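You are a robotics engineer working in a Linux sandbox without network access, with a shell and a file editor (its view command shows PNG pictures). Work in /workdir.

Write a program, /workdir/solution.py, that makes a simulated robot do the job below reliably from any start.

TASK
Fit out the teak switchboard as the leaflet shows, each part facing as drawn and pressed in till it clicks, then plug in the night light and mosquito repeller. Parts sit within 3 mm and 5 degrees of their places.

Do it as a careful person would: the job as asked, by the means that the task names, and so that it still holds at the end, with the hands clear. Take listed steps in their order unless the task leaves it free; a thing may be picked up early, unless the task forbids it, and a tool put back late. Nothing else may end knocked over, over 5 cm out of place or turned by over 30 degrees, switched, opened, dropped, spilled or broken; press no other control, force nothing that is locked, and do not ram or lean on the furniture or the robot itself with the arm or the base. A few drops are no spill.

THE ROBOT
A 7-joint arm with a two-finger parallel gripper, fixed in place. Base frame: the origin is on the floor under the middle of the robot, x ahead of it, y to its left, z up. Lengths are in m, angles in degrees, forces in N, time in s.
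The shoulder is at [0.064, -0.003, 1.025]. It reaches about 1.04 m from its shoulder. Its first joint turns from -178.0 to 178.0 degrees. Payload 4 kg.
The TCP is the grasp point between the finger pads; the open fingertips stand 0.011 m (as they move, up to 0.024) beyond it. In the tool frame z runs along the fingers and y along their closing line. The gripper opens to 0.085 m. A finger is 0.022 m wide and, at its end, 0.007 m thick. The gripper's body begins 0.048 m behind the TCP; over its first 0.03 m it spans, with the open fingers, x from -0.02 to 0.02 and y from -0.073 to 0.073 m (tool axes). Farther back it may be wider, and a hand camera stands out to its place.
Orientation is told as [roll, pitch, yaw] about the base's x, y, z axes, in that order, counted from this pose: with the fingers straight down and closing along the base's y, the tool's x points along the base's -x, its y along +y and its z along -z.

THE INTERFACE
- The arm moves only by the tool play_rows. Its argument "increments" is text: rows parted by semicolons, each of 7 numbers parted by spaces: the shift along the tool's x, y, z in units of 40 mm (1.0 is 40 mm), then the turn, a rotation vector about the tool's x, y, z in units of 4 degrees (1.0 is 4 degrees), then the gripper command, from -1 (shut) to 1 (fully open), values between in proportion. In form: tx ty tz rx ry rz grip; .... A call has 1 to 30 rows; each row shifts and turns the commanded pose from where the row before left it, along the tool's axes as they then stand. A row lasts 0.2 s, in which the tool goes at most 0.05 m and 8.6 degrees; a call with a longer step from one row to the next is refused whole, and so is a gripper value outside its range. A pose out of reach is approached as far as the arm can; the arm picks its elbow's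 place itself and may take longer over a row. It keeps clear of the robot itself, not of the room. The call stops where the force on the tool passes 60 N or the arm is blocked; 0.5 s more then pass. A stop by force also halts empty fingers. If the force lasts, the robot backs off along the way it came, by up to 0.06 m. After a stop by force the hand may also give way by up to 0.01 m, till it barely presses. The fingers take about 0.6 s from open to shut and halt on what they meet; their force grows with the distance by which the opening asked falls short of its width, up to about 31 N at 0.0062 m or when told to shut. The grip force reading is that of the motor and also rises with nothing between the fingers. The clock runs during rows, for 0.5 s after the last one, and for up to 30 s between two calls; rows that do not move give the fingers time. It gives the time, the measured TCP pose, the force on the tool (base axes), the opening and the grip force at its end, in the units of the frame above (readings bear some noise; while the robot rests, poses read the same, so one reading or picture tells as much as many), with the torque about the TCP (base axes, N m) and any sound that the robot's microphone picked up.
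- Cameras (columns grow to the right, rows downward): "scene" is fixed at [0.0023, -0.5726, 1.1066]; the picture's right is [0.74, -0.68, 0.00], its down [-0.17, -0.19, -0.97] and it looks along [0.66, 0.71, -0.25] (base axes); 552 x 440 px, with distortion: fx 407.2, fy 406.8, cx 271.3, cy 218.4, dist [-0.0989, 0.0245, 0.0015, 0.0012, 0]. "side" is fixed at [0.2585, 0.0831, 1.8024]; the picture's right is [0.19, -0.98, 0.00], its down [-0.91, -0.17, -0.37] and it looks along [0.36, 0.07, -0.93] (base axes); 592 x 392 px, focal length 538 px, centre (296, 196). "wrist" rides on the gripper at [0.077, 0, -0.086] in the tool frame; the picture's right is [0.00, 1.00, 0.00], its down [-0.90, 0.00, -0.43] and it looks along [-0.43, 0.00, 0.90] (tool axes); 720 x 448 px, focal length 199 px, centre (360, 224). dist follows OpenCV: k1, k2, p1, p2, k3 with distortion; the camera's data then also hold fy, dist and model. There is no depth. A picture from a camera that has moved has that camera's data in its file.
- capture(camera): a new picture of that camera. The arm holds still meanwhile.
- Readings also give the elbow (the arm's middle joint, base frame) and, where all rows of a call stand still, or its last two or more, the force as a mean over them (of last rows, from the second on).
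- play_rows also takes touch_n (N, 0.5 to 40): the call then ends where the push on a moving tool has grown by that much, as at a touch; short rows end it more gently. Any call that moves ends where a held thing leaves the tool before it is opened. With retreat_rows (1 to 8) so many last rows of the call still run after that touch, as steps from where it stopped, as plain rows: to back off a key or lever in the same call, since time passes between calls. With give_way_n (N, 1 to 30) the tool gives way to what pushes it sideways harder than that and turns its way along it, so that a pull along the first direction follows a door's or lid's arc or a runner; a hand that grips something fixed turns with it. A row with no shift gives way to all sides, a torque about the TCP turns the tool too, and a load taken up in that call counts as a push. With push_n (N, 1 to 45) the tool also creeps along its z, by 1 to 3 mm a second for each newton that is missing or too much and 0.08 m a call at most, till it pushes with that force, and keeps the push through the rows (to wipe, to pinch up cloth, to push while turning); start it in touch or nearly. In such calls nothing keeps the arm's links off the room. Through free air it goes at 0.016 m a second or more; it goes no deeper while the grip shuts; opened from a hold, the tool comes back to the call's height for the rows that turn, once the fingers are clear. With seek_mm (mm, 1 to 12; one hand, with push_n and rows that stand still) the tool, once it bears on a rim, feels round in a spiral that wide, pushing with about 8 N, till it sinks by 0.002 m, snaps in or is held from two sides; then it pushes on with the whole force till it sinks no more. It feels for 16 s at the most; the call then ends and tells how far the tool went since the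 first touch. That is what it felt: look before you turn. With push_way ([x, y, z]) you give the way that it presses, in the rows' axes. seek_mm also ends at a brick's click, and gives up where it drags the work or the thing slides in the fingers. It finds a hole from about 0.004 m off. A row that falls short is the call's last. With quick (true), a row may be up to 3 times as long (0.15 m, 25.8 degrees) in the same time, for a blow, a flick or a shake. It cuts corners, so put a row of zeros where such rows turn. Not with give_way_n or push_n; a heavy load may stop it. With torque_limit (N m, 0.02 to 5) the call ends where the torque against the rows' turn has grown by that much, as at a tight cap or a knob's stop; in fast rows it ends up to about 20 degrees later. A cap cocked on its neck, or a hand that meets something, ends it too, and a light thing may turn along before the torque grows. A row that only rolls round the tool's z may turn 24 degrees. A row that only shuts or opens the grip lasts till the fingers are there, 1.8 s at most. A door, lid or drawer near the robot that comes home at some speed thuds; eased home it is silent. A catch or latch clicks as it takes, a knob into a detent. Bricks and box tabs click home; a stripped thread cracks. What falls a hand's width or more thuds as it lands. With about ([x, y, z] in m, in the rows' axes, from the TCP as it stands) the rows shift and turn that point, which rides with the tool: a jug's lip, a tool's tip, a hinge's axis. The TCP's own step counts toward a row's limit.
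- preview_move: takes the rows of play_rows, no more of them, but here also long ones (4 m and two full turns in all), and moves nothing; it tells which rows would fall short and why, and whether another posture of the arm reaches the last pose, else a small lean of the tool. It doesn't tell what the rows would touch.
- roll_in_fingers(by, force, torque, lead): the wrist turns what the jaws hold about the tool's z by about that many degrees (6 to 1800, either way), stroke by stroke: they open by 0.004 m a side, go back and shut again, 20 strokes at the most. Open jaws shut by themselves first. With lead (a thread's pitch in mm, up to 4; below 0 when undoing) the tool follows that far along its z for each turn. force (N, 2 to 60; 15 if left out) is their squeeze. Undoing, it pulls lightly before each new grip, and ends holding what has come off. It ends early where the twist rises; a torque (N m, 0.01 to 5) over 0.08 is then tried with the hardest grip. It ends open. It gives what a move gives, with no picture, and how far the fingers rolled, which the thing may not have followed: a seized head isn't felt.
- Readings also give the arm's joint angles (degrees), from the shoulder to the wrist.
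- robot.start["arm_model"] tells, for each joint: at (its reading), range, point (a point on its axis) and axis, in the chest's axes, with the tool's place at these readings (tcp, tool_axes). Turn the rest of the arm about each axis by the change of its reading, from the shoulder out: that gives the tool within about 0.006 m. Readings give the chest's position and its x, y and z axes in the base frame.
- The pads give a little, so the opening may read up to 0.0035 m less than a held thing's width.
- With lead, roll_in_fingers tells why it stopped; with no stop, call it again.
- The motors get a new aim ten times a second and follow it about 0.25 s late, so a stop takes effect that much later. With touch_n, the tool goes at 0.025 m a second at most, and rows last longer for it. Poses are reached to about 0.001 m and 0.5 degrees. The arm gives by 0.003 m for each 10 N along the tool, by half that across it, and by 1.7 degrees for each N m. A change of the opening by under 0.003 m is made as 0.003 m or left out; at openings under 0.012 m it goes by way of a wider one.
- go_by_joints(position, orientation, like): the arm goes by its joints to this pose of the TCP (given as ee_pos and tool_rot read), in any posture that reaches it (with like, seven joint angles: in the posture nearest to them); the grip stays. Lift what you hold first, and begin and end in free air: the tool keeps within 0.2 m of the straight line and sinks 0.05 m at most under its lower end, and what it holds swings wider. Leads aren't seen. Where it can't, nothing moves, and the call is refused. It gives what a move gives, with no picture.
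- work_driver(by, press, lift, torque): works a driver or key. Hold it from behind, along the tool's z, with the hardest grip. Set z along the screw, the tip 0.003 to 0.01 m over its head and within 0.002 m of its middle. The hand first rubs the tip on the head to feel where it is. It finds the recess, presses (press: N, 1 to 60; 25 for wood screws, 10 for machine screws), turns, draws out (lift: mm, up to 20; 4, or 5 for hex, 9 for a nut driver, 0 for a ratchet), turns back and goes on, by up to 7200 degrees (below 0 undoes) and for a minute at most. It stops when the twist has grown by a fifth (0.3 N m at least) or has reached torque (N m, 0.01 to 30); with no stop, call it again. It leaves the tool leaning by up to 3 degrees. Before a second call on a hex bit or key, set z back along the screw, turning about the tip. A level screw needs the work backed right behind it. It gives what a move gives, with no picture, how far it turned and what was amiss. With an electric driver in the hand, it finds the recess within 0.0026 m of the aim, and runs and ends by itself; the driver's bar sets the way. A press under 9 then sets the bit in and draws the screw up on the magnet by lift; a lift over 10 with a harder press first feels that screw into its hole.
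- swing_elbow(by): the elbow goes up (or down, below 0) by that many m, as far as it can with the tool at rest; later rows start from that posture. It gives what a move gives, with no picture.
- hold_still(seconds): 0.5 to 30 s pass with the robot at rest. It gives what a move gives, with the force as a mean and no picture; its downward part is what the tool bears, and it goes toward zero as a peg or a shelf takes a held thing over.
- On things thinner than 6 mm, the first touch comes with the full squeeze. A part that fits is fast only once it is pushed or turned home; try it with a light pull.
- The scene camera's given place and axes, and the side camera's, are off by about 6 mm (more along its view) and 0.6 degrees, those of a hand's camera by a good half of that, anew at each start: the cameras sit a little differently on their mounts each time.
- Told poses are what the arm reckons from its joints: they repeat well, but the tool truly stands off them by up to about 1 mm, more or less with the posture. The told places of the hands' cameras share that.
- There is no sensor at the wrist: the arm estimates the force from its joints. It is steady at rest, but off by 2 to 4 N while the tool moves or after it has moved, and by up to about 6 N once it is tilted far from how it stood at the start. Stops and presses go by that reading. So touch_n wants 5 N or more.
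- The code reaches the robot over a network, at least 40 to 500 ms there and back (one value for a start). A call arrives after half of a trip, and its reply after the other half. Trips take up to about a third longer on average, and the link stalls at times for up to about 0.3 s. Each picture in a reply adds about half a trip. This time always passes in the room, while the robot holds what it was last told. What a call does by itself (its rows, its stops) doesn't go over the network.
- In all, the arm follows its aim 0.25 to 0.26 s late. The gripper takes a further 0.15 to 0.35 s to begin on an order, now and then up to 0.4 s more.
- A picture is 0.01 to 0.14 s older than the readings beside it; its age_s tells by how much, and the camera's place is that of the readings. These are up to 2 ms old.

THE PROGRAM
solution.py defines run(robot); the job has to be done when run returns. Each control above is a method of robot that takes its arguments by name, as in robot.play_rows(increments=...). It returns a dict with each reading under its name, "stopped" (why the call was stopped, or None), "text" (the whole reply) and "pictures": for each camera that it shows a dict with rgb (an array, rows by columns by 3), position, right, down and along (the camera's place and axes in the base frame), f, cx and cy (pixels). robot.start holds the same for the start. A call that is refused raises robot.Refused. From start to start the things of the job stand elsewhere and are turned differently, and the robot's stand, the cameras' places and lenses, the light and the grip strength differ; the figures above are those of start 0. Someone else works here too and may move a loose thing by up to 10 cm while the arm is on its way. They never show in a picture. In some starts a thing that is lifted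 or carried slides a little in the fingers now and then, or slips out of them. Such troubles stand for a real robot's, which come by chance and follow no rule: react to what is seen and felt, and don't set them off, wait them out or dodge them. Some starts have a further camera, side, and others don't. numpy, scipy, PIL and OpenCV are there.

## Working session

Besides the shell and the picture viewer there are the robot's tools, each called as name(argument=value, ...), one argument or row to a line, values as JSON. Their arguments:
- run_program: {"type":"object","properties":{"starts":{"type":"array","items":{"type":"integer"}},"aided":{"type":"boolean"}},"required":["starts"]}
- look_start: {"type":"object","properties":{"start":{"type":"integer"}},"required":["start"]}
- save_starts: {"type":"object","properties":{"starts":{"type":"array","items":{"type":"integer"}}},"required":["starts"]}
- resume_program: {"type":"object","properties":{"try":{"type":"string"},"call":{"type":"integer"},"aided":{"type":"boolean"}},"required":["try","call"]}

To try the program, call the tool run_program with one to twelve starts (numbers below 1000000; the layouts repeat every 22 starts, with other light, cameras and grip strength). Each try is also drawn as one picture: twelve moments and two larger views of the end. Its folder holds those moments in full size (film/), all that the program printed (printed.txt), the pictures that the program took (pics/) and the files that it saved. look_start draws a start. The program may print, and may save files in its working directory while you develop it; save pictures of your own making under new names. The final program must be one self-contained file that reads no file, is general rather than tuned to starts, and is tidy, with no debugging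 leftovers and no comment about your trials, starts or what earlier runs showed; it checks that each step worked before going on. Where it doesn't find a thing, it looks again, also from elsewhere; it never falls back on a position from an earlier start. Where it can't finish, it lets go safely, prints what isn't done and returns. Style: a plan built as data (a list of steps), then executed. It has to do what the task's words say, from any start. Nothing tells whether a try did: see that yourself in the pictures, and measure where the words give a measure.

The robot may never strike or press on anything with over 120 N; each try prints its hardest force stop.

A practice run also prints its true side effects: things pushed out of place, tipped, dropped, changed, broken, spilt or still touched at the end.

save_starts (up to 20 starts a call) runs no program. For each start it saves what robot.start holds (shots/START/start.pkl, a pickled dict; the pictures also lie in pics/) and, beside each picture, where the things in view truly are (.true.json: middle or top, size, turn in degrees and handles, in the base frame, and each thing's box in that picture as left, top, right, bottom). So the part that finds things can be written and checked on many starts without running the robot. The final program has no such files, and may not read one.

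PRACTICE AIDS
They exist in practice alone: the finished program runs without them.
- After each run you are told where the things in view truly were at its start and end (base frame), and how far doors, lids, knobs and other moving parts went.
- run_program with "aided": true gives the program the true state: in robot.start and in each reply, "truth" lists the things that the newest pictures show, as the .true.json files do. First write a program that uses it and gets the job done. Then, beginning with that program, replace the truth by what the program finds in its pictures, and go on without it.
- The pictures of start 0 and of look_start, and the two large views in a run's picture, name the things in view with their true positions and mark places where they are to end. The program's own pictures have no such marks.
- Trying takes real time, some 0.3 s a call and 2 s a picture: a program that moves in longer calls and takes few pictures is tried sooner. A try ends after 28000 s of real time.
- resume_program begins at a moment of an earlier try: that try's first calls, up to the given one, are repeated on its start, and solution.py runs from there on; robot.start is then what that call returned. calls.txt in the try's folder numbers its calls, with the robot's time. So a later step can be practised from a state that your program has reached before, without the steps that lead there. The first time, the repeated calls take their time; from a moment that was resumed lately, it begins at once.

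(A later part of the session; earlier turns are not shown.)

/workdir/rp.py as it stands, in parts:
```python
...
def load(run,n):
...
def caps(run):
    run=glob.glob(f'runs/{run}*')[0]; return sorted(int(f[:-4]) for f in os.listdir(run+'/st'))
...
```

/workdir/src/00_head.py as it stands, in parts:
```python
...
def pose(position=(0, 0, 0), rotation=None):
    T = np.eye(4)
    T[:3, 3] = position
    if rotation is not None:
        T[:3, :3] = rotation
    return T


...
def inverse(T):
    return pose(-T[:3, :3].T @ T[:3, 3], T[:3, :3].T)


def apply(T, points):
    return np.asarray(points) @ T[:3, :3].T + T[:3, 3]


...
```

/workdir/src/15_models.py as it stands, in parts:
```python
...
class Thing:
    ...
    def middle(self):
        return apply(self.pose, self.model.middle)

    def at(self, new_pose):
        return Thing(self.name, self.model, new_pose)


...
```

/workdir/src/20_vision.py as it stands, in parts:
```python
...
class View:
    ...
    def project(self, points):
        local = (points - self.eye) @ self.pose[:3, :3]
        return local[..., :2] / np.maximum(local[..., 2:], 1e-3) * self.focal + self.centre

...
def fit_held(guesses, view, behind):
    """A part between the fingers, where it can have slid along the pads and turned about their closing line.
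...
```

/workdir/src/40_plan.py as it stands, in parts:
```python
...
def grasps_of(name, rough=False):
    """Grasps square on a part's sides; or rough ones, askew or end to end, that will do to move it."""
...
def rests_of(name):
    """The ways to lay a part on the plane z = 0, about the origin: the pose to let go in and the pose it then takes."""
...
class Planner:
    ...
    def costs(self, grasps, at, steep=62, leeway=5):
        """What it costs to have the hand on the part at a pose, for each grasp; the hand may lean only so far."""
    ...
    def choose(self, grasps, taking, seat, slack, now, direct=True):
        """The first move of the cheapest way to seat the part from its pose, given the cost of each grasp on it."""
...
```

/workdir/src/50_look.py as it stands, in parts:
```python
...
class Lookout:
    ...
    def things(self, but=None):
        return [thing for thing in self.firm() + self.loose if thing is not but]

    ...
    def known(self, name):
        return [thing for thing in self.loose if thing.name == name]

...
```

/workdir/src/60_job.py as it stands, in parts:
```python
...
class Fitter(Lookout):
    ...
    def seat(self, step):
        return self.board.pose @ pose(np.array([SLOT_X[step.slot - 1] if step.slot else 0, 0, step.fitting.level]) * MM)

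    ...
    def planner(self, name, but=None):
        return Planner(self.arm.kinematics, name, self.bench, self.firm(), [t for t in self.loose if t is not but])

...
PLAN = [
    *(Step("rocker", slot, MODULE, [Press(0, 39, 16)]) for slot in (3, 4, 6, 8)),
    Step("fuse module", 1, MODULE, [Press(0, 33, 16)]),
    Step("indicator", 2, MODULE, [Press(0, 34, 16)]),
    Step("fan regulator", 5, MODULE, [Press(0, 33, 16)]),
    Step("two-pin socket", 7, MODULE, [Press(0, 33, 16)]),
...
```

View /workdir/runs/029_start214/film.png

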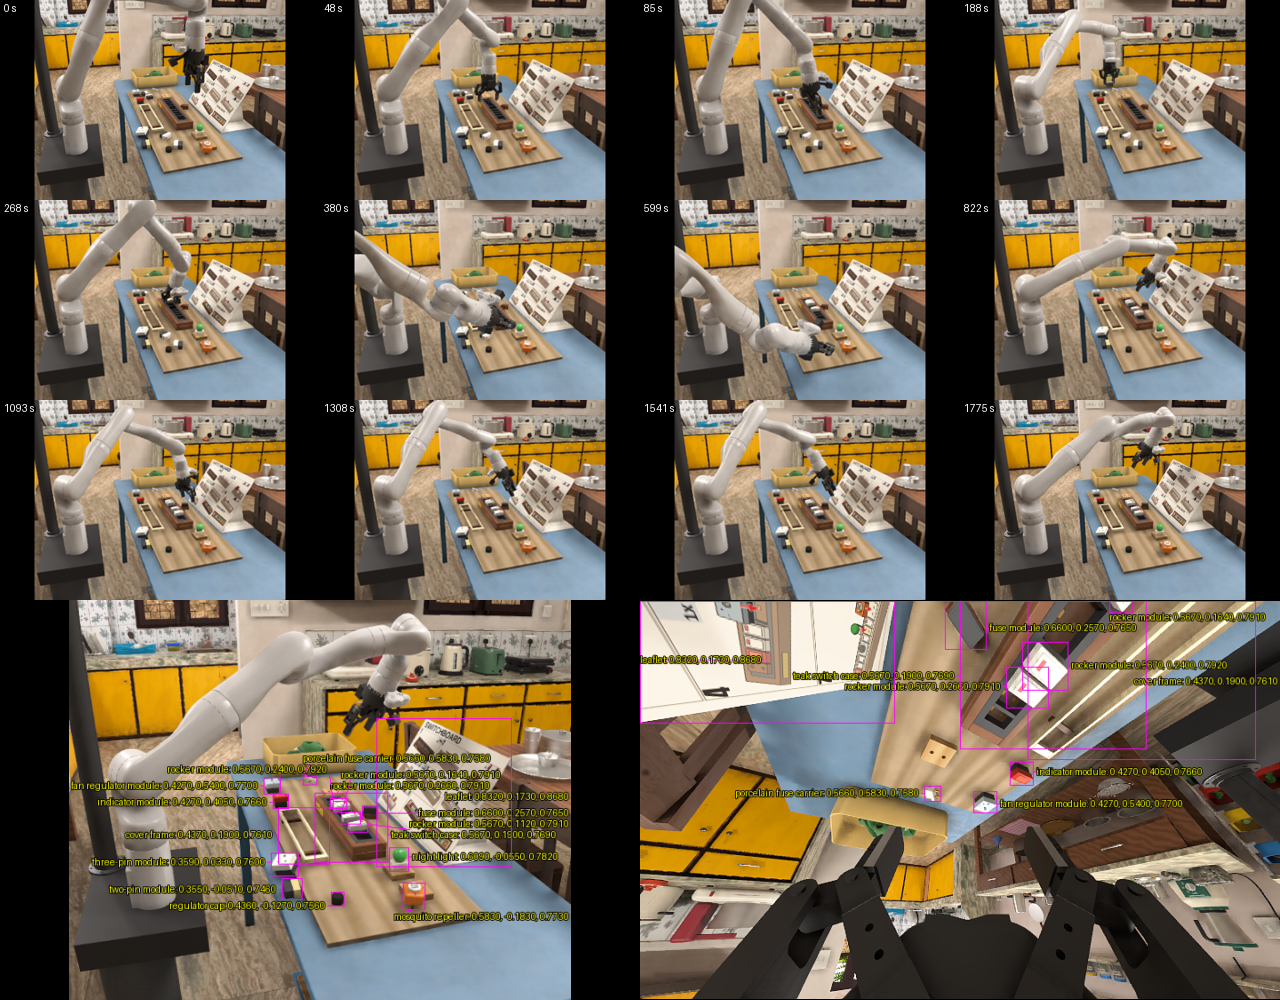

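```bash
cd /workdir && export OMP_NUM_THREADS=1 OPENBLAS_NUM_THREADS=1; cat > t72.py <<'EOF'
from rp import *
import time
def tilt(T): return round(np.degrees(np.arccos(np.clip(-T[2,2],-1,1))))
L,v=load('029_start214',min(c for c in caps('029_start214') if c>=329))
name='fuse module'
st=[s for s in PLAN if s.part==name][0]; part=L.known(name)[0]
print(inverse(L.bench)@part.pose)
P=L.planner(name,part)
for rough in (False,True):
    g=grasps_of(name,rough); c=P.costs(g,part.pose); print(rough,len(c),np.isfinite(c).sum(),np.sort(c)[:5])
    for k in np.argsort(c)[:6]: print('   ',round(c[k],1),tilt(part.pose@g.poses[k]),g.poses[k][:3,1].round(1),g.poses[k][:3,2].round(2),round(g.widths[k]*1e3))
    t=time.time(); m=P.choose(g,c+6*rough,L.seat(st),st.fitting.slack,part.pose,not rough); print(m.cost,time.time()-t)
print(len(rests_of(name)),[180-tilt(r[1]) for r in rests_of(name)])
EOF
python3 t72.py
```

```text
[[ 0.95028682 -0.31119697 -0.01055466 -0.06745046]
 [-0.31110514 -0.95032815  0.0094864   0.09334688]
 [-0.01298253 -0.00573119 -0.9998993  -0.02876759]
 [ 0.          0.          0.          1.        ]]
False 5236 374 [0.12501128 0.12501128 0.12501128 0.12501128 0.16929173]
    0.1 1 [ 0. -1.  0.] [-0.  0.  1.] 38
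    0.1 1 [0. 1. 0.] [-0.  0.  1.] 38
    0.1 1 [ 1.  0. -0.] [0. 0. 1.] 20
    0.1 1 [-1. -0.  0.] [0. 0. 1.] 20
    0.2 10 [1. 0. 0.] [ 0.   -0.17  0.98] 20
    0.2 10 [-1. -0. -0.] [ 0.   -0.17  0.98] 20
inf 14.237462043762207
True 7404 206 [3.86013019 3.86013019 4.17079036 4.17079036 4.17079036]
    3.9 13 [1.  0.  0.2] [-0.21  0.    0.98] 21
    3.9 13 [-1.  -0.  -0.2] [-0.21  0.    0.98] 21
    4.2 13 [-1.  -0.  -0.2] [-0.21  0.    0.98] 21
    4.2 13 [1.  0.  0.2] [-0.21  0.    0.98] 21
    4.2 13 [1.  0.  0.2] [-0.21  0.    0.98] 21
    4.2 13 [-1.  -0.  -0.2] [-0.21  0.    0.98] 21
inf 12.437676429748535
3 [86, 86, 0]
```

```bash
cd /workdir && export OMP_NUM_THREADS=1 OPENBLAS_NUM_THREADS=1; awk '$1>=470 && $1<=612' runs/029_start213/log.txt | grep -v "board True" | cut -c1-130 | sed 's/true d \[\]//' 
```

```text
 473  1173 inspect cover frame [  -1. -130.  -31.] moved [1.3 0.4]  True
 473  1173 plan 1.8 w 59 c 0.9 y [ 0. -1.  0.] 0 > 0 final [0. 0. 0.] ptilt 0
 481  1194 picked 58.8 refit [-0.2  0.1  0.3  0.2 -0.2  0.1] short [0.2 0.  0.3]
 486  1207     held d [-0.6  0.  -0.2] [0.1 0.1 0.1]  sh 0.71 
 490  1215     held d [-0.6 -0.  -0.3] [-0.2  0.2  0.2]  sh 0.75 
 492  1218     held d [-0.6 -0.  -0.3] [-0.3  0.2  0.2]  sh 0.77 
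 492  1218       off [0. 0. 0.] 0.0
 493  1222       off [-0.2  0.2 15.3] 0.3
 494  1224       off [-0.6  0.3 15.3] 0.3
 495  1226       off [-0.4  0.3 15.2] 0.2
 497  1227     held d [-0.5  0.  -0.8] [-0.1 -0.1  0.1]  sh 0.78 
 499  1230     held d [-0.6  0.  -0.7] [-0.1 -0.1  0.1]  sh 0.77 
 499  1230       off [0. 0. 0.] 0.0
 500  1234       off [ 0.2  0.3 15.2] 0.7
 501  1236       off [-0.1  0.1 15.2] 0.3
 502  1238       off [ 0.2  0.2 15.2] 0.2
 504  1239     held d [-0.6  0.1 -0.8] [-0.1 -0.2  0.1]  sh 0.74 
 506  1242     held d [-0.5  0.  -0.8] [-0.2 -0.2  0.1]  sh 0.76 
 508  1246     held d [-0.6  0.  -0.8] [-0.2 -0.1  0.1]  sh 0.76 
 508  1246       off [-1.7 -0.   0. ] 0.0
 509  1249       off [-1.3  0.8 15.2] 0.2
 510  1251       off [-1.7  0.8 15.1] 0.1
 511  1253       off [-1.6  0.7 15.1] 0.1
 513  1254     held d [-0.6  0.  -0.8] [-0.1 -0.2  0.1]  sh 0.75 
 515  1257     held d [-0.6  0.  -0.8] [-0.2 -0.1  0.1]  sh 0.77 
 515  1257       off [1.7 0.  0. ] 0.0
 516  1261       off [ 2.   0.1 15.1] 0.3
 517  1263       off [ 1.6  0.5 15.2] 0.3
 518  1264       off [ 1.6  0.6 15.2] 0.2
 520  1266     held d [-0.6  0.1 -0.9] [-0.1 -0.3  0.1]  sh 0.78 
 524  1274     held d [-0.6  0.  -0.9] [-0.2 -0.3  0.1]  sh 0.77 
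 526  1278     held d [-0.6 -0.  -1.2] [-0.2 -0.4  0.1]  sh 0.75 
 526  1278       off [ 0.  -1.5  0. ] 0.0
 527  1281       off [-0.5 -0.7 15.7] 0.6
 529  1283     held d [-0.6  0.  -1.2] [-0.1 -0.5  0.1]  sh 0.77 
 533  1291     held d [-0.6  0.1 -1.1] [-0.2 -0.5  0.1]  sh 0.72 
 535  1295     held d [-0.6  0.1 -1.1] [ 0.2 -0.5  0. ]  sh 0.73 
 539  1304     held d [-0.5  0.1 -0.9] [ 0.3 -0.4  0. ]  sh 0.73 
 542  1314       off [0.  1.5 0. ] 0.0
 543  1316       off [ 0.5  2.2 15.1] 0.4
 544  1318       off [ 0.3  2.2 15.1] 0.3
 545  1320       off [ 0.4  1.9 15. ] 0.3
 547  1321     held d [-0.6  0.1 -1.2] [ 0.  -0.5  0. ]  sh 0.73 
 551  1330     held d [-0.6  0.1 -1.1] [-0.3 -0.4  0.1]  sh 0.78 
 554  1336     held d [-0.5  0.1 -1.1] [-0.2 -0.5  0.1]  sh 0.76 
 556  1339     held d [-0.5  0.1 -1.1] [-0.2 -0.5  0.1]  sh 0.76 
 556  1339       off [-3.4 -0.   0. ] 0.0
 557  1344       off [-3.5  0.4 10.1] 0.4
 558  1346       off [-2.9  0.3 10.9] 0.2
 559  1347       off [-3.3  0.2 10.8] 0.1
 561  1349     held d [-0.6  0.1  1.2] [-0.2  2.4  0. ]  sh 0.75 
 564  1356     held d [-0.6  0.1  1.3] [-0.2  2.5 -0. ]  sh 0.77 
 564  1356       off [ 3.4 -0.   1. ] 0.0
 565  1359       off [ 4.1  0.7 15.7] 0.3
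 566  1360 TROUBLE the cover frame does not go in
 571  1372     held d [-0.5  0.2  1.1] [ 0.   2.4 -0. ]  sh 0.78 
 574  1380 let go [  -0.5 -129.7  -36.1   -0.2    0.2  179.9] False
 582  1394 inspect cover frame [  -1. -130.  -30.] moved [0.5 0.5]  True
 582  1394 plan 1.8 w 59 c 0.9 y [ 0. -1.  0.] 0 > 0 final [-0.  0.  0.] ptilt 0
 588  1406 picked 58.8 refit [-0.  -0.2 -0.3 -0.2  0.1 -0.1] short [ 0.3  0.  -0.3]
 593  1418     held d [ 0.1 -0.1  0. ] [ 0.  -0.2  0.2]  sh 0.74 
 596  1425     held d [ 0.2 -0.1 -0.2] [ 0.  -0.2  0.2]  sh 0.79 
 598  1429     held d [ 0.2 -0.1 -0.3] [ 0.2 -0.1  0.2]  sh 0.77 
 600  1433     held d [ 0.2 -0.1 -0.3] [-0.  -0.2  0.1]  sh 0.78 
 603  1442       off [0. 0. 0.] 0.0
 604  1444       off [-0.6  0.3 14.7] 0.2
 605  1447       off [0.3 0.4 0.9] 0.3
 606  1450   heard snap
 608  1453 let go [-0.3  0.4 -2.9  0.2  0.2 -0.2] True
 608  1453       off [-0.3  0.4 -2.9] 0.4
 609  1453 FITTED cover frame  real 1648 cpu 256 pics 148
```

```bash
cd /workdir && export OMP_NUM_THREADS=1 OPENBLAS_NUM_THREADS=1; awk '$1>=745' runs/029_start213/log.txt | grep -v "board True" | cut -c1-130 | sed 's/true d \[\]//' 
```

```text
 753  1829     lead 73.9 share 0.81
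 753  1829 inspect mosquito repeller [325.  91. -24.] moved [0.7 0.3]  True
 753  1829 plan 15.4 w 42 c 0.4 y [-0.  1.  0.] 0 > 0 stage [394. -50. -24.] ptilt 90
 762  1862 picked 42.0 refit [-0.   0.   0.  -0.1 -0.1 -0.1] short [ 0.2  0.  -0.9]
 764  1867     held d [-0.4  0.1 -0.3] [-0.   0.1  0.1]  sh 0.91 
 767  1875 let go [395.2 -50.6 -24.   91.1 -52.4  90.5] False
 776  1895     lead 113.6 share 0.85
 776  1895 inspect mosquito repeller [401. -60. -24.] moved [0.9 0.5]  True
 776  1895 plan 6.7 w 42 c 0.4 y [ 0. -1.  0.] 60 > 30 final [0. 0. 0.] ptilt 0
 784  1915 picked 42.0 refit [-0.  -0.   0.   0.1 -0.  -0.1] short [0.3 0.  0.1]
 788  1924     held d [-3.1 -0.1 -1.5] [-0.   8.3  0. ]  sh 0.54 
 792  1936     held d [ 1.8  0.2 -6.5] [ 0.   9.6 -1. ]  sh 0.57 
 796  1947     held d [-0.2  0.3 -0.4] [ 0.7 -0.9 -0.9]  sh 0.6 
 799  1956     held d [ 0.4 -0.2 -5.3] [ 0.6  7.3 -0.5]  sh 0.57 
 800  1963       off [0. 0. 5.] 0.0
 801  1965       off [ 0.7 -0.2 18.4] 0.4
 803  1966     held d [-1.   0.1 -0.7] [ 0.4 -0.1 -0.7]  sh 0.6 
 807  1977     held d [ 0.8  0.1 -5.4] [ 0.   7.6 -0.6]  sh 0.53 
 811  1987     held d [ 6.7  0.7 -9.3] [-0.3 15.3 -0.3]  sh 0.57 
 813  1993     held d [0.4 0.4 0.3] [-0.1 -0.  -1.4]  sh 0.55 
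 816  2004       off [0. 0. 0.] 0.0
 817  2006       off [-0.3 -0.4 17.1] 0.4
 819  2007     held d [ 0.9 -0.  -5.7] [ 0.4  7.5 -0.5]  sh 0.55 
 823  2019     held d [0.3 0.4 0.1] [ 0.8 -0.1 -2.1]  sh 0.53 
 827  2030     held d [-3.1 -0.3 -2. ] [-0.3  6.1  0.3]  sh 0.5 
 831  2041     held d [-3.8 -0.1 -1.5] [ 0.4  7.5 -0.4]  sh 0.5 
 832  2049       off [-1.7 -0.   4. ] 0.0
 833  2051       off [-1.8  0.2 17.7] 0.9
 835  2052     held d [-3.5  0.7 -2.1] [ 1.4  7.7 -1.9]  sh 0.54 
 839  2062     held d [-6.   1.9  0.2] [ 3.7  7.3 -3. ]  sh 0.64 
 841  2068     held d [-7.1  1.9  1. ] [ 3.6  6.5 -2.4]  sh 0.62 
 845  2080     held d [-2.6  0.7 -2.7] [ 1.3  7.3 -2.2]  sh 0.59 
 847  2089       off [ 1.7 -0.   5. ] 0.0
 848  2091       off [ 1.   0.  18.1] 0.6
 850  2092     held d [-1.8  0.9 -3.6] [ 1.6  8.2 -3. ]  sh 0.59 
 853  2100     held d [-1.   0.4 -0.7] [ 0.  -0.  -0.7]  sh 0.55 
 857  2111     held d [-0.6 -0.  -1.7] [-0.7 16.1 -0.7]  sh 0.55 
 859  2118     held d [-5.6  1.   5.8] [ 0.9 16.4  0.9]  sh 0.58 
 862  2130       off [-0.  -1.5  2. ] 0.0
 863  2133       off [-1.  -1.7 10.8] 0.1
 864  2135       off [ 0.3 -1.4 10.4] 0.3
 865  2136       off [-0.6 -1.7 10.7] 0.4
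 867  2138     held d [-4.9  1.4  5. ] [ 1.4 16.5  1.5]  sh 0.56 
 869  2145     held d [-3.3  1.6  3.3] [ 2.1 16.2  1.6]  sh 0.58 
 873  2156     held d [-2.7  1.8  2.6] [ 2.2 16.2  1.8]  sh 0.56 
 875  2162     held d [-2.   1.9  1.9] [ 1.9 16.3  2.3]  sh 0.52 
 877  2172       off [-0.1  1.5  2. ] 0.0
 878  2175       off [-0.5  1.7 10.5] 0.4
 879  2176       off [-0.2  1.5 10.6] 0.2
 880  2178       off [-0.1  1.5 10.4] 0.4
 882  2180     held d [-0.4  0.3 -0.4] [ 0.8 -0.7 -1.2]  sh 0.59 
 886  2191     held d [ 1.6  0.  -6.6] [ 0.4  7.4 -0.8]  sh 0.56 
 889  2202 TROUBLE the arm does not get where it is sent
 893  2218     held d [ 0.3  0.  -5.4] [-0.3 15.  -0.5]  sh 0.55 
 896  2227 let go [401.2 -59.2 -28.1  -0.1   0.1 -60. ] False
 903  2242     lead 10.0 share 0.68
 903  2242 inspect mosquito repeller [389. -42. -19.] moved [20.4  1.3]  True
 903  2242 plan 0.3 w 42 c 0.1 y [ 0. -1.  0.] 1 > 0 final [0. 0. 0.] ptilt 0
 912  2268 picked 42.0 refit [ 0.1  0.  -0.2 -0.  -0.1  0.2] short [ 0.6  0.  -0.4]
 916  2273     held d [0.  0.1 0.1] [ 0.1  0.4 -0.1]  sh 0.9 
 918  2277     held d [-0.1  0.2 -0. ] [-0.2  0.1 -0.2]  sh 0.89 
 920  2280     held d [-0.1  0.1 -0. ] [-0.1  0.1 -0.2]  sh 0.87 
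 920  2280       off [ 0. -0.  0.] 0.0
 921  2285       off [-0.1  0.2  1.6] 0.3
 922  2288   heard snap
 924  2292 let go [116.2  -0.2  16.5   0.    0.3   0.2] True
 924  2292       off [ 0.2 -0.2  0.5] 0.4
 925  2292 FITTED mosquito repeller  real 2379 cpu 442 pics 220
 927  2296 END real 2380 cpu 442 pics 220
```

```bash
cd /workdir && export OMP_NUM_THREADS=1 OPENBLAS_NUM_THREADS=1; cat t53.py | head -40; sed -n '/^def outline_share/,/^def [a-z_]*(/p' src/20_vision.py; cat > t73.py <<'EOF'
from rp import *
def draw(v,things,c=None,half=110,z=3):
    im=cv2.resize(np.asarray(v.rgb).astype(np.uint8),None,fx=z,fy=z,interpolation=cv2.INTER_CUBIC)
    for th,col in things:
        for s in th.model.solids:
            px=(v.project(apply(th.pose,s.points))+0.5)*z-0.5
            cv2.polylines(im,[cv2.convexHull(px.astype(np.int32))],True,col,1)
    c=v.project(things[0][0].middle[None])[0] if c is None else c
    return cv2.getRectSubPix(im,(2*half*z,2*half*z),(float(c[0]*z),float(c[1]*z)))
if __name__=='__main__':
    run=sys.argv[1]; out=[]
    for n in map(int,sys.argv[2:]):
        L,v=load(run,n); g=[L.held.at(v.tool@at) for at in (inverse(L.grasp[0]),L.held.pose)]
        r,sh=fit_held(g,v,[L.board]); print(n,sh)
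        out.append(draw(v,[(g[0],(0,255,0)),(r,(0,0,255))],half=70))
    Image.fromarray(np.hstack(out)).save('v/a.png')
EOF
python3 t73.py 029_start213 788 796 811
```

```text
"held-fit benchmark"
from rp import *
import rp,lib
from multiprocessing import Pool
def one(run):
    R=[]
    for l in open(f'runs/{run}/log.txt'):
        if 'held d' not in l: continue
        n=int(l[:4]); L,v=load(run,n)
        if not L.held or L.arm.opening<L.grasp[1]-0.009: continue
        g=[L.held.at(v.tool@at) for at in (inverse(L.grasp[0]),L.held.pose)]
        c=[t for t in L.truth if NAME.get(t['name'])==L.held.name]
        if not c: continue
        t=min(c,key=lambda t:np.linalg.norm(t['centre']-g[1].middle))
        r,sh=fit_held(g,v,[L.board]) if fit_held.__code__.co_argcount>2 else fit_held(g,v)
        e=(r.middle-t['centre'])*1e3
        R.append((run,n,r.name,np.hypot(*e[:2]),e[2],np.degrees(np.arccos(r.pose[2,2].clip(-1,1)))-t['tilt'],sh,t['tilt']))
    return R
if __name__=='__main__':
    runs=[os.path.basename(r) for a in ('022','024','025') for r in sorted(glob.glob(f'runs/{a}*'))]
    with Pool(2) as p: R=sum(p.map(one,runs),[])
    pickle.dump(R,open(sys.argv[1],'wb'))
    for name in MODELS:
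        a=np.array([r[3:] for r in R if r[2]==name and r[7]<25])
        print(f'{name:18s} n{len(a):4d} xy {np.median(a[:,0]):.2f} p95 {np.percentile(a[:,0],95):.2f} max {a[:,0].max():.1f}  |tilt| {np.median(abs(a[:,2])):.1f} p95 {np.percentile(abs(a[:,2]),95):.1f} max {abs(a[:,2]).max():.1f} bad {np.sum((a[:,0]>2)|(abs(a[:,2])>4))}')
def outline_share(thing, views, others, fewest=20):
    """The share of a thing's visible outlines that lie on edges."""
    close = total = 0
    for view in views:
        total += len(outline(thing, view, others)[0])
        close += np.sum(abs(edge_errors(view, thing.pose, find_edges(thing, view, others, 2))[0]) < 1.0)
    return close / max(total, fewest)


def calibrate(case, views, height=None):
788 0.5418367346938775
796 0.5953703703703703
811 0.5695744680851064
```

View /workdir/v/a.png

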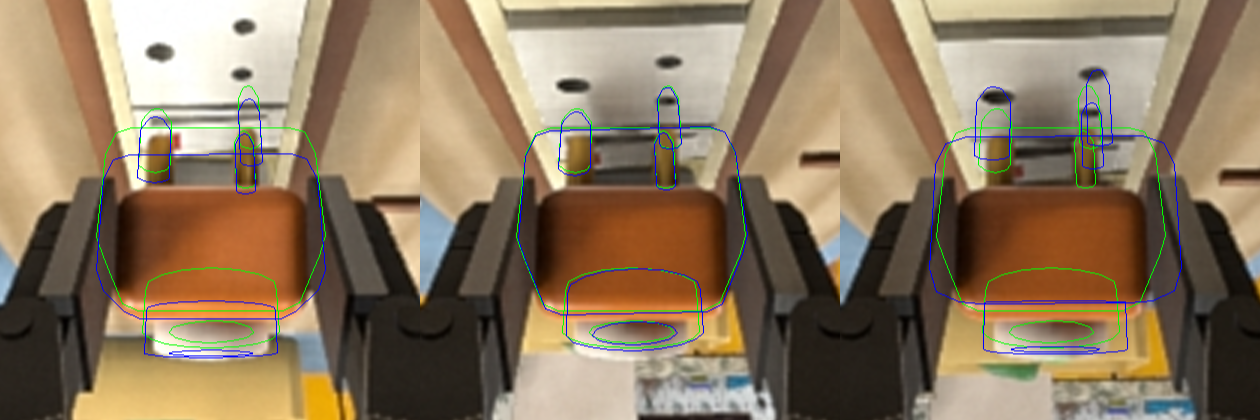

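```bash
cd /workdir && sed -n 1,440p src/20_vision.py
```

```text
# ---------------------------------------------------------------- pictures

class Camera:
    """What is known of the hand camera: its place on the tool, the error of that, and how it shows colours."""

    def __init__(self, picture, tool):
        u, _, vt = np.linalg.svd(np.c_[picture["right"], picture["down"], picture["along"]])
        self.place = inverse(tool) @ pose(picture["position"], u @ vt)
        self.error, self.doubt, self.table = np.eye(4), 6, colour_table(1.05 * MAT_COLOUR, 0.05)

    def balance(self, views, things):
        mat = np.vstack([view.rgb[::8, ::8][view.render(things, stride=8)[0] == MAT] for view in views])
        self.table = colour_table(np.median(mat, axis=0))
        for view in views:
            view.correct(self)


class View:
    """A picture of the hand camera, with the tool's pose and the opening at that time."""

    def __init__(self, camera, picture, tool, opening):
        self.rgb = picture["rgb"].astype(np.float32)
        self.focal, self.centre = picture["f"], np.array([picture["cx"], picture["cy"]]) - 0.5
        self.size, self.code = np.array(self.rgb.shape[1::-1]), colour_code(self.rgb)
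        self.tool, self.told, self.opening = tool, tool @ camera.place, opening
        self.correct(camera)

    def correct(self, camera):
        self.pose, self.table = self.told @ camera.error, camera.table
        self.hand = [Thing("hand", Model(hand_solids(self.opening, camera.doubt)), self.tool)]

    def cover(self, held):
        """From now on count a held thing as part of the hand."""
        grown = [Solid("hand", (s.points + 1.2 * MM * np.sign(s.points - s.middle)) / MM) for s in held.model.solids]
        self.hand = [*self.hand, Thing("hand", Model(grown), held.pose)]

    @property
    def eye(self):
        return self.pose[:3, 3]

    def project(self, points):
        local = (points - self.eye) @ self.pose[:3, :3]
        return local[..., :2] / np.maximum(local[..., 2:], 1e-3) * self.focal + self.centre

    def depth(self, point):
        return (point - self.eye) @ self.pose[:3, 2]

    def inside(self, pixels, border=0):
        return np.all((pixels >= border) & (pixels < self.size - 1 - border), axis=-1)

    def trace(self, things, pixels):
        """What each pixel should show: its colour, its nearness (1 / depth), the thing and the solid."""
        rays = np.c_[(pixels - self.centre) / self.focal, np.ones(len(pixels))] @ self.pose[:3, :3].T
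        ways = unit(rays)
        colour, nearness = np.full(len(rays), OTHER), np.zeros(len(rays))
        owner, piece = np.full(len(rays), -1), np.full(len(rays), -1)
        for number, thing in enumerate([*things, *self.hand]):
            to = thing.middle - self.eye
            chosen = np.flatnonzero((ways @ to) ** 2 >= to @ to - thing.model.radius ** 2)
            if len(chosen):
                back = inverse(thing.pose)
                index, near = cast(thing.model.solids, apply(back, self.eye), rays[chosen] @ back[:3, :3].T)
                first = near > nearness[chosen]
                chosen, index = chosen[first], index[first]
                colour[chosen] = np.array([COLOURS.index(s.colour) for s in thing.model.solids])[index]
                nearness[chosen], owner[chosen], piece[chosen] = near[first], number, index
        return colour, nearness, owner, piece

    def render(self, things, low=(0, 0), high=None, stride=1):
        high = self.size if high is None else high
        u, v = np.meshgrid(np.arange(low[0], high[0], stride), np.arange(low[1], high[1], stride))
        return [layer.reshape(u.shape) for layer in self.trace(things, np.c_[u.ravel(), v.ravel()].astype(float))]

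    def evidence(self, colour, expected, code):
        """How much better a colour explains these pixels than what is expected there."""
        usual = np.maximum(self.table[expected, code], self.table[MAT, code] - 1.5)
        return np.interp(self.table[colour, code] - usual, (-4, 3.5, 12), (-4, 3.5, 5)) * (expected != HAND)


class Window:
    """The evidence for the colours of a model in the part of a picture around a point."""

    def __init__(self, view, model, point, others, reach=0.015):
        self.view, self.model = view, model
        corners = view.project(point + (model.radius + reach) * 1.1 * DIRECTIONS[::6])
        self.low = np.clip(corners.min(0), 0, view.size - 2).astype(int)
        self.high = np.clip(corners.max(0), self.low + 2, view.size).astype(int)
        expected, nearness = view.render(others, self.low, self.high)[:2]
        code = view.code[self.low[1]:self.high[1], self.low[0]:self.high[0]]
        self.nearness = nearness.astype(np.float16)
        self.open = (expected != HAND) & (nearness * (view.depth(point) - 0.6 * model.radius) < 1)
        self.maps = np.array([view.evidence(c, expected, code) * self.open for c in model.colours], np.float16)
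        self.scale = view.focal / max(view.depth(point), 0.03)
        self.floor = floor_under(point, next(thing.pose for thing in others if thing.name == "bench"))

    def penalty(self, rotations, heights):
        """What is taken off the evidence for poses at which the model would reach into the floor."""
        lowest = (rotations[:, 2] @ self.model.points.T).min(1)[:, None] + heights
        return 4 * ramp(self.floor - lowest, 3 * MM, 20 * MM)

    def blurred(self, blur):
        maps = [cv2.GaussianBlur(m, (0, 0), max(0.5, blur * self.scale)) for m in self.maps.astype(np.float32)]
        return np.pad(maps, ((0, 0), (1, 1), (1, 1)))

    def rough(self, maps, rotations, origins, count, shifts=np.zeros((1, 3))):
        """Evidence (times m^2) for many poses at once, each at several shifts, from a few surface points."""
        points, colours, areas = self.model.silhouettes
        middles = origins + rotations @ self.model.middle
        seen_from = (np.einsum("nij,ni->nj", rotations, self.view.eye - middles) @ DIRECTIONS.T).argmax(1)
        pixels = self.view.project(points[seen_from, :count] @ rotations.transpose(0, 2, 1) + origins[:, None])
        pixels = (pixels - self.low + 1.5).astype(np.float32)
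        layer = colours[seen_from, :count] * maps[0].size
        height, width = maps.shape[1:]
        scores = []
        for du, dv in self.view.project(middles.mean(0) + shifts) - self.view.project(middles.mean(0)):
            u = np.clip(pixels[..., 0] + np.float32(du), 0, width - 1).astype(np.int32)
            v = np.clip(pixels[..., 1] + np.float32(dv), 0, height - 1).astype(np.int32)
            scores.append(maps.take(layer + v * width + u).mean(1))
        return (np.array(scores).T - self.penalty(rotations, origins[:, 2:] + shifts[:, 2])) * areas[seen_from, None]

    def exact(self, thing):
        """Sums over the pixels that the thing would cover (in m^2): of evidence, of area, and of how much better
        its small details (marks, pins) explain theirs than its main colour would."""
        colour, nearness, owner, _ = self.view.render([thing], self.low, self.high)
        v, u = np.nonzero((owner == 0) & self.open & (nearness > 0.99 * self.nearness))
        slant = self.view.depth(thing.middle) / np.linalg.norm(thing.middle - self.view.eye)
        gained = self.maps[np.searchsorted(self.model.colours, colour[v, u]), v, u].astype(float)
        plain = self.maps[self.model.colours.index(COLOURS.index(self.model.solids[0].colour)), v, u]
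        detail = np.isin(colour[v, u], self.model.details)
        total = gained.sum() - len(u) * self.penalty(thing.pose[None, :3, :3], thing.pose[2, 3]).item()
        return np.array([total, len(u), (gained - np.maximum(plain, 0))[detail].sum()]) * slant / self.scale ** 2


# ---------------------------------------------------------------- fitting outlines

def outline(thing, view, others):
    """Points on the thing's visible outlines: in its own frame, as pixels, their outward normals, their colours."""
    parts = []
    for number, solid in enumerate(thing.model.solids):
        world = apply(thing.pose, solid.points)
        depth, pixels = view.depth(world), view.project(world)
        if depth.min() < 0.005:
            continue
        a = cv2.convexHull(pixels.astype(np.float32), returnPoints=False)[:, 0]
        b = np.roll(a, -1)
        side = pixels[b] - pixels[a]
        length = np.linalg.norm(side, axis=1) + 1e-9
        ends = np.cumsum(length)
        step = max(2.0, ends[-1] / 400)
        along = np.arange(step / 2, ends[-1], step)
        k = np.searchsorted(ends, along)
        share = 1 - (ends[k] - along) / length[k]
        true_share = share * depth[a[k]] / (share * depth[a[k]] + (1 - share) * depth[b[k]])
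        local = solid.points[a[k]] + true_share[:, None] * (solid.points[b[k]] - solid.points[a[k]])
        parts.append(np.c_[local, pixels[a[k]] + share[:, None] * side[k], side[k, ::-1] * [1, -1] / length[k, None],
                           np.full(len(k), number)])
    rows = np.vstack(parts) if parts else np.zeros((0, 8))
    rows = rows[view.inside(rows[:, 3:5], 8)]
    pixels, normals = rows[:, 3:5], rows[:, 5:7]
    colour, nearness, owner, piece = (layer.reshape(2, -1) for layer in view.trace(
        [thing, *others], np.vstack([pixels - 1.2 * normals, pixels + 1.5 * normals])))
    good = (owner[0] == 0) & (piece[0] == rows[:, 7]) & (LOOKS[colour[0]] != LOOKS[colour[1]]) & (colour[1] != HAND)
    return rows[good, :3], pixels[good], normals[good], colour[0, good]


def find_edges(thing, view, others, reach):
    """Look across each outline for the true edge: the points (own frame), the edge's pixels and the normals."""
    points, pixels, normals, colours = outline(thing, view, others)
    if not len(points):
        return points, pixels, normals
    offsets = np.arange(-reach - 2, reach + 2.01, 0.5)
    line = (pixels[:, None] + offsets[:, None] * normals[:, None]).astype(np.float32)
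    beside = (0.7 * normals[:, None, ::-1] * [1, -1]).astype(np.float32)
    profile = sum(cv2.remap(view.rgb, line + k * beside, None, cv2.INTER_CUBIC) for k in (-1, 0, 1)) / 3
    nearest = np.clip(np.rint(line).astype(int), 0, view.size - 1)
    likely = view.table[colours[:, None], view.code[nearest[..., 1], nearest[..., 0]]]
    step = np.linalg.norm(profile[:, 5:-1] - profile[:, 1:-5], axis=2)
    middle, offsets = step[:, 1:-1], offsets[4:-4]
    peak = (middle >= step[:, :-2]) & (middle >= step[:, 2:]) & (middle > 12)
    fitting = np.clip(likely[:, :-8] - likely[:, 8:], -1.5, 2.5)
    merit = np.where(peak, 0.5 * np.log(middle + 1) + 0.5 * fitting - 0.7 * (offsets / reach) ** 2, -np.inf)
    rows, k = np.flatnonzero(peak.any(1)), merit.argmax(1)[peak.any(1)]
    before, best, after = step[rows, k], step[rows, k + 1], step[rows, k + 2]
    found = offsets[k] + 0.25 * (before - after) / np.minimum(before - 2 * best + after, -1e-6)
    return points[rows], pixels[rows] + found[:, None] * normals[rows], normals[rows]


def edge_errors(view, at, edges):
    """Pixels between outline and edges, and how they grow with a twist of the thing and of the camera."""
    points, pixels, normals = edges
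    relative = inverse(view.pose) @ at
    seen = apply(relative, points)
    flat = seen[:, :2] / seen[:, 2:]
    errors = ((flat * view.focal + view.centre - pixels) * normals).sum(1)
    slope = np.c_[normals, -(normals * flat).sum(1)] * view.focal / seen[:, 2:]
    own = slope @ relative[:3, :3]
    return errors, np.c_[own, np.cross(points, own)], -np.c_[slope, np.cross(seen, slope)]


def edge_weights(errors, reach):
    """Stray edges count little, and since neighbours err alike a picture counts as some forty edge points."""
    return 1 / (1 + (errors / (0.25 * reach)) ** 2) / (0.15 * reach) ** 2 * min(1.0, 40 / max(len(errors), 1))


def spread(millimetres, degrees):
    return np.r_[np.multiply(millimetres, MM) * np.ones(3), np.radians(degrees) * np.ones(3)]


def fit(thing, views, others, sigma=spread(10, 20), frame=None, prior=None, reaches=(4, 3, 2, 2)):
    """Move a thing's outlines onto the edges in the views. It is held to a prior pose by sigma, in a frame's axes."""
    at = thing.pose
    prior = at if prior is None else prior
    axes = np.eye(3) if frame is None else frame[:3, :3].T @ prior[:3, :3]
    hold = np.kron(np.eye(2), axes) / sigma[:, None]
    for reach in reaches:
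        found = [find_edges(thing.at(at), view, others, reach) for view in views]
        for _ in range(4):
            A, b = hold.T @ hold, -hold.T @ hold @ to_twist(inverse(prior) @ at)
            for view, edges in zip(views, found):
                errors, J, _ = edge_errors(view, at, edges)
                weighted = J.T * edge_weights(errors, reach)
                A, b = A + weighted @ J, b - weighted @ errors
            at = at @ from_twist(np.linalg.solve(A, b))
    return thing.at(at)


def outline_share(thing, views, others, fewest=20):
    """The share of a thing's visible outlines that lie on edges."""
    close = total = 0
    for view in views:
        total += len(outline(thing, view, others)[0])
        close += np.sum(abs(edge_errors(view, thing.pose, find_edges(thing, view, others, 2))[0]) < 1.0)
    return close / max(total, fewest)


def calibrate(case, views, height=None):
    """Fit the level case and the camera's error on its mount together; the case's height may be known by touch.
    Returns both and the share of the case's outlines that then lie on edges."""
    at, mount, free = case.pose, np.eye(4), [0, 1, 2, 5]
    hold = np.diag(np.r_[0, 0, 0 if height is None else (0.05 * MM) ** -2, 0, spread(4, 0.5) ** -2])
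    views = [copy(view) for view in views]
    for reach in (22, 16, 12, 8, 5, 3, 2, 2) if height is None else (8, 5, 3, 2, 2):
        found = [find_edges(case.at(at), view, [], reach) for view in views]
        for _ in range(5):
            A, b = hold.copy(), -hold @ np.r_[0, 0, at[2, 3] - (height or 0), 0, to_twist(mount)]
            for view, edges in zip(views, found):
                errors, own, camera = edge_errors(view, at, edges)
                J = np.c_[own[:, free], camera]
                weighted = J.T * edge_weights(errors, reach) * 4 * min(1, len(errors) / 400)
                A, b = A + weighted @ J, b - weighted @ errors
            step = np.linalg.solve(A + 1e-3 * np.eye(10), b)
            at, mount = at @ from_twist(np.r_[step[:3], 0, 0, step[3]]), mount @ from_twist(step[4:])
            for view in views:
                view.pose = view.told @ mount
    return case.at(at), mount, outline_share(case.at(at), views, [])


# ---------------------------------------------------------------- finding things

Sighting = namedtuple("Sighting", "thing evidence match details")
ANY_TURN = np.array([Rotation.align_vectors([d], [Z])[0].as_matrix() @ turn(Z, a)
                     for d in sphere_points(110) for a in range(0, 360, 20)])


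def best_views(views, point, count):
    """The views that show a point best: near, from above, not behind the hand."""
    def merit(view):
        pixel = view.project(point)
        if not view.inside(pixel, 15) or view.trace([], pixel[None])[0][0] == HAND:
            return 0
        to = view.eye - point
        return to[2] / (to @ to)
    return [view for worth, view in sorted(((merit(v), v) for v in views), key=lambda p: -p[0])[:count] if worth > 0]


def judge(thing, windows):
    evidence, area, details = sum(window.exact(thing) for window in windows)
    return Sighting(thing, (evidence + 2 * details) / len(windows), evidence / max(area, 2e-4), details / len(windows))


def climb(windows, at, shift, angle, rounds=9):
    """Improve a pose by trying many small changes of it, less and less bold. Returns the pose and its evidence."""
    rng, middle = np.random.default_rng(1), windows[0].model.middle
    maps = [window.blurred(1.2 * MM) for window in windows]
    rotation, centre = at[:3, :3], apply(at, middle)
    for k in range(rounds):
        twists = rng.normal(size=(140, 6)) * spread(shift / MM, angle) * 0.76 ** k
        twists[0] = 0
        rotations = Rotation.from_rotvec(twists[:, 3:]).as_matrix() @ rotation
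        origins = centre + twists[:, :3] - rotations @ middle
        scores = sum(w.rough(m, rotations, origins, 160)[:, 0] for w, m in zip(windows, maps))
        best = twists[np.argsort(-scores)[:7]].mean(0)
        rotation, centre = Rotation.from_rotvec(best[3:]).as_matrix() @ rotation, centre + best[:3]
    return pose(centre - rotation @ middle, rotation), scores.max() / len(windows)


def face(thing, views, others, windows):
    """Fit a thing in each of the turns that look alike. Returns the best, and its lead in evidence over the next."""
    fitted = fit(thing, views, others)
    turned = [fit(fitted.at(fitted.pose @ T), views, others, reaches=(3, 2)) for T in thing.model.alike[1:]]
    ranked = sorted((judge(t, windows) for t in [fitted, *turned]), key=lambda s: -s.evidence)
    return ranked[0], ranked[0].evidence - ranked[1].evidence if turned else np.inf


class Hunch:
    """The guess that a spot of a part's main colour is that part; cheaply scored in every turn, pursued if good."""

    def __init__(self, name, point, views, others):
        self.name, self.point, self.others, self.views = name, point, others, best_views(views, point, 4)
        self.model, self.score = MODELS[name], 0
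        if self.views:
            self.windows = [Window(view, self.model, point, others, 0.025) for view in self.views]
            shifts = np.array(list(itertools.product((-6, 0, 6), (-6, 0, 6), (-12, -4, 4)))) * MM
            origins = point - ANY_TURN @ self.model.solids[0].middle
            resting = self.windows[0].floor - (ANY_TURN[:, 2] @ self.model.points.T).min(1)
            origins[:, 2] = np.maximum(origins[:, 2], resting + 4 * MM)
            scores = np.mean([w.rough(w.blurred(2.5 * MM), ANY_TURN, origins, 32, shifts) for w in self.windows[:3]], 0)
            self.scores, self.origins, self.score = scores.max(1), origins + shifts[scores.argmax(1)], scores.max()

    def pursue(self, most=8):
        scores, starts = self.scores.copy(), []
        while not starts or len(starts) < most and scores.max() > 0.7 * self.score:
            k = scores.argmax()
            starts.append(climb(self.windows, pose(self.origins[k], ANY_TURN[k]), 4 * MM, 12))
            for T in self.model.same + self.model.alike:
                scores[np.einsum("nij,ij->n", ANY_TURN, ANY_TURN[k] @ T[:3, :3]) > 1 + 2 * np.cos(0.7)] = -np.inf
        starts.sort(key=lambda start: -start[1])
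        fitted = [judge(fit(Thing(self.name, self.model, at), self.views, self.others), self.windows)
                  for at, score in starts[:3] if score >= starts[0][1] - 0.15 * abs(starts[0][1])]
        return face(max(fitted, key=lambda s: s.evidence).thing, self.views, self.others, self.windows)[0]


def spots(counts, views, known, bench):
    """For each colour so many points over the table where the views agree on it and nothing known explains it."""
    x, y = np.meshgrid(np.arange(-0.54, 0.68, 4 * MM), np.arange(-0.28, 0.25, 4 * MM))
    grid = apply(bench, np.stack([np.stack([x, y, np.full_like(x, z * MM)], -1) for z in (-40, -28, -14, 4, 24)]))
    totals, weights = {colour: np.zeros(grid.shape[:3]) for colour in counts}, np.full(grid.shape[:3], 0.2)
    for view in views:
        expected, nearness = view.render(known, stride=3)[:2]
        pixels, down = view.project(grid), unit(view.eye - grid)[..., 2]
        u, v = np.moveaxis(np.clip(pixels / 3 + 0.5, 0, view.size // 3 - 1).astype(int), -1, 0)
        weight = down.clip(0) ** 3 * view.inside(pixels)
        weight *= (expected[v, u] != HAND) & (nearness[v, u] * (view.depth(grid) - 0.02) < 1)
        weights += weight
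        for colour, total in totals.items():
            total += weight * view.evidence(COLOURS.index(colour), expected, view.code[::3, ::3])[v, u]
    found = {colour: [] for colour in counts}
    for colour, total in totals.items():
        layers = np.array([cv2.GaussianBlur(layer, (0, 0), 1.3) for layer in np.maximum(total / weights, -1)])
        strength = layers.max(0)
        while len(found[colour]) < counts[colour] and strength.max() > 0.2:
            row, column = np.unravel_index(strength.argmax(), strength.shape)
            found[colour].append(grid[layers[:, row, column].argmax(), row, column])
            strength[np.hypot(x - x[row, column], y - y[row, column]) < 0.03] = -np.inf
    return found


def overlap(a, b):
    """Whether two things would stand in each other."""
    def pierces(first, second):
        middles = apply(inverse(second.pose) @ first.pose, [s.middle for s in first.model.solids if not s.mark])
        return any(np.all(abs(middles - s.middle) < s.half + MM, axis=1).any() for s in second.model.solids)
    return pierces(a, b) or pierces(b, a)


def convincing(sighting, share):
    """A part is taken as seen if both its colours and a share of its outlines are there."""
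    return sighting.match > 0.8 and sighting.match * share > 0.9


def traceable(match, share):
    """Whether sharp outlines make up for a thing's colours, which mirrored light can spoil."""
    return match > -1.5 and share > 0.72


def still_there(thing, views, others):
    """Whether the views leave room for the belief that a thing is where it was."""
    views = best_views(views, thing.middle, 2)
    windows = [Window(view, thing.model, thing.middle, others, 0) for view in views]
    evidence, area, _ = sum((window.exact(thing) for window in windows), np.zeros(3))
    if area < 2.5e-4 or evidence > 0.25 * area:
        return True
    return traceable(evidence / area, outline_share(fit(thing, views, others, spread(2, 4), reaches=(3, 2)), views, others))


def allot(sightings, names):
    """Share out the names among the places at which things were seen, so that the evidence is greatest in all."""
    places = []
    for sighting in sorted(sightings, key=lambda s: -s.evidence):
        best, readings = next((place for place in places if overlap(sighting.thing, place[0].thing)), (sighting, {}))
        if not readings:
            places.append((best, readings))
        if sighting.evidence > 0.8 * best.evidence:
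            readings.setdefault(sighting.thing.name, sighting)
    worth = [[readings[name].evidence if name in readings else 0 for name in names] for _, readings in places]
    pairs = zip(*linear_sum_assignment(np.reshape(worth, (-1, len(names))), maximize=True))
    return [places[i][1][names[k]].thing for i, k in pairs if worth[i][k] > 0]


def find_parts(names, views, known, bench):
    """Look for small parts of these names (one for each mention) among the known things; returns those found."""
    wanted, found = list(names), []
    while wanted:
        colours, others = [MODELS[name].solids[0].colour for name in wanted], known + found
        pale = [colour for colour in colours if colour in ("white", "silver", "yellow")]
        places = spots({c: 3 + len(pale) * (c in pale) for c in colours}, views, others, bench)
        hunches = (Hunch(name, point, views, others) for name in sorted(set(wanted))
                   for point in places[MODELS[name].solids[0].colour])
        hunches, sightings = sorted((h for h in hunches if h.score > 3e-4), key=lambda h: -h.score), []
        for hunch in hunches:
            rivals = [h.score for h in hunches if np.linalg.norm(h.point - hunch.point) < 0.02]
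            peers = sorted((s.evidence for s in sightings if s.thing.name == hunch.name), reverse=True)
            ample = len(peers) > wanted.count(hunch.name) and peers[wanted.count(hunch.name)] > 1.5 * hunch.score
            if hunch.score > 0.7 * max(rivals) and not ample:
                sighting = hunch.pursue()
                share = outline_share(sighting.thing, hunch.views, others)
                if convincing(sighting, share):
                    sightings.append(sighting._replace(evidence=sighting.evidence * share))
        new = allot(sightings, wanted)
        if not new:
            break
        found += new
        wanted = list((Counter(wanted) - Counter(thing.name for thing in new)).elements())
    return found


def tints(rgb):
    """Lightness, redness and blueness, on scales that a change of light only shifts."""
    red, green, blue = np.moveaxis(np.log(np.asarray(rgb, np.float32) + 30), -1, 0)
    return np.stack([green, 4 * (red - green), 2 * (blue - green)], axis=-1)


def from_above(views, points):
    """The colours at points of a level plane, blended from the views."""
    total, weights = 0, 0
    for view in views:
        free = (view.render([], stride=4)[0] != HAND).astype(np.float32)
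        pixels, down = view.project(points).astype(np.float32), unit(view.eye - points)[..., 2]
        weight = cv2.remap(free, pixels / 4, None, cv2.INTER_NEAREST) * down.clip(0) ** 8
        total = total + cv2.remap(cv2.blur(view.rgb, (2, 2)), pixels, None, cv2.INTER_LINEAR) * weight[..., None]
```

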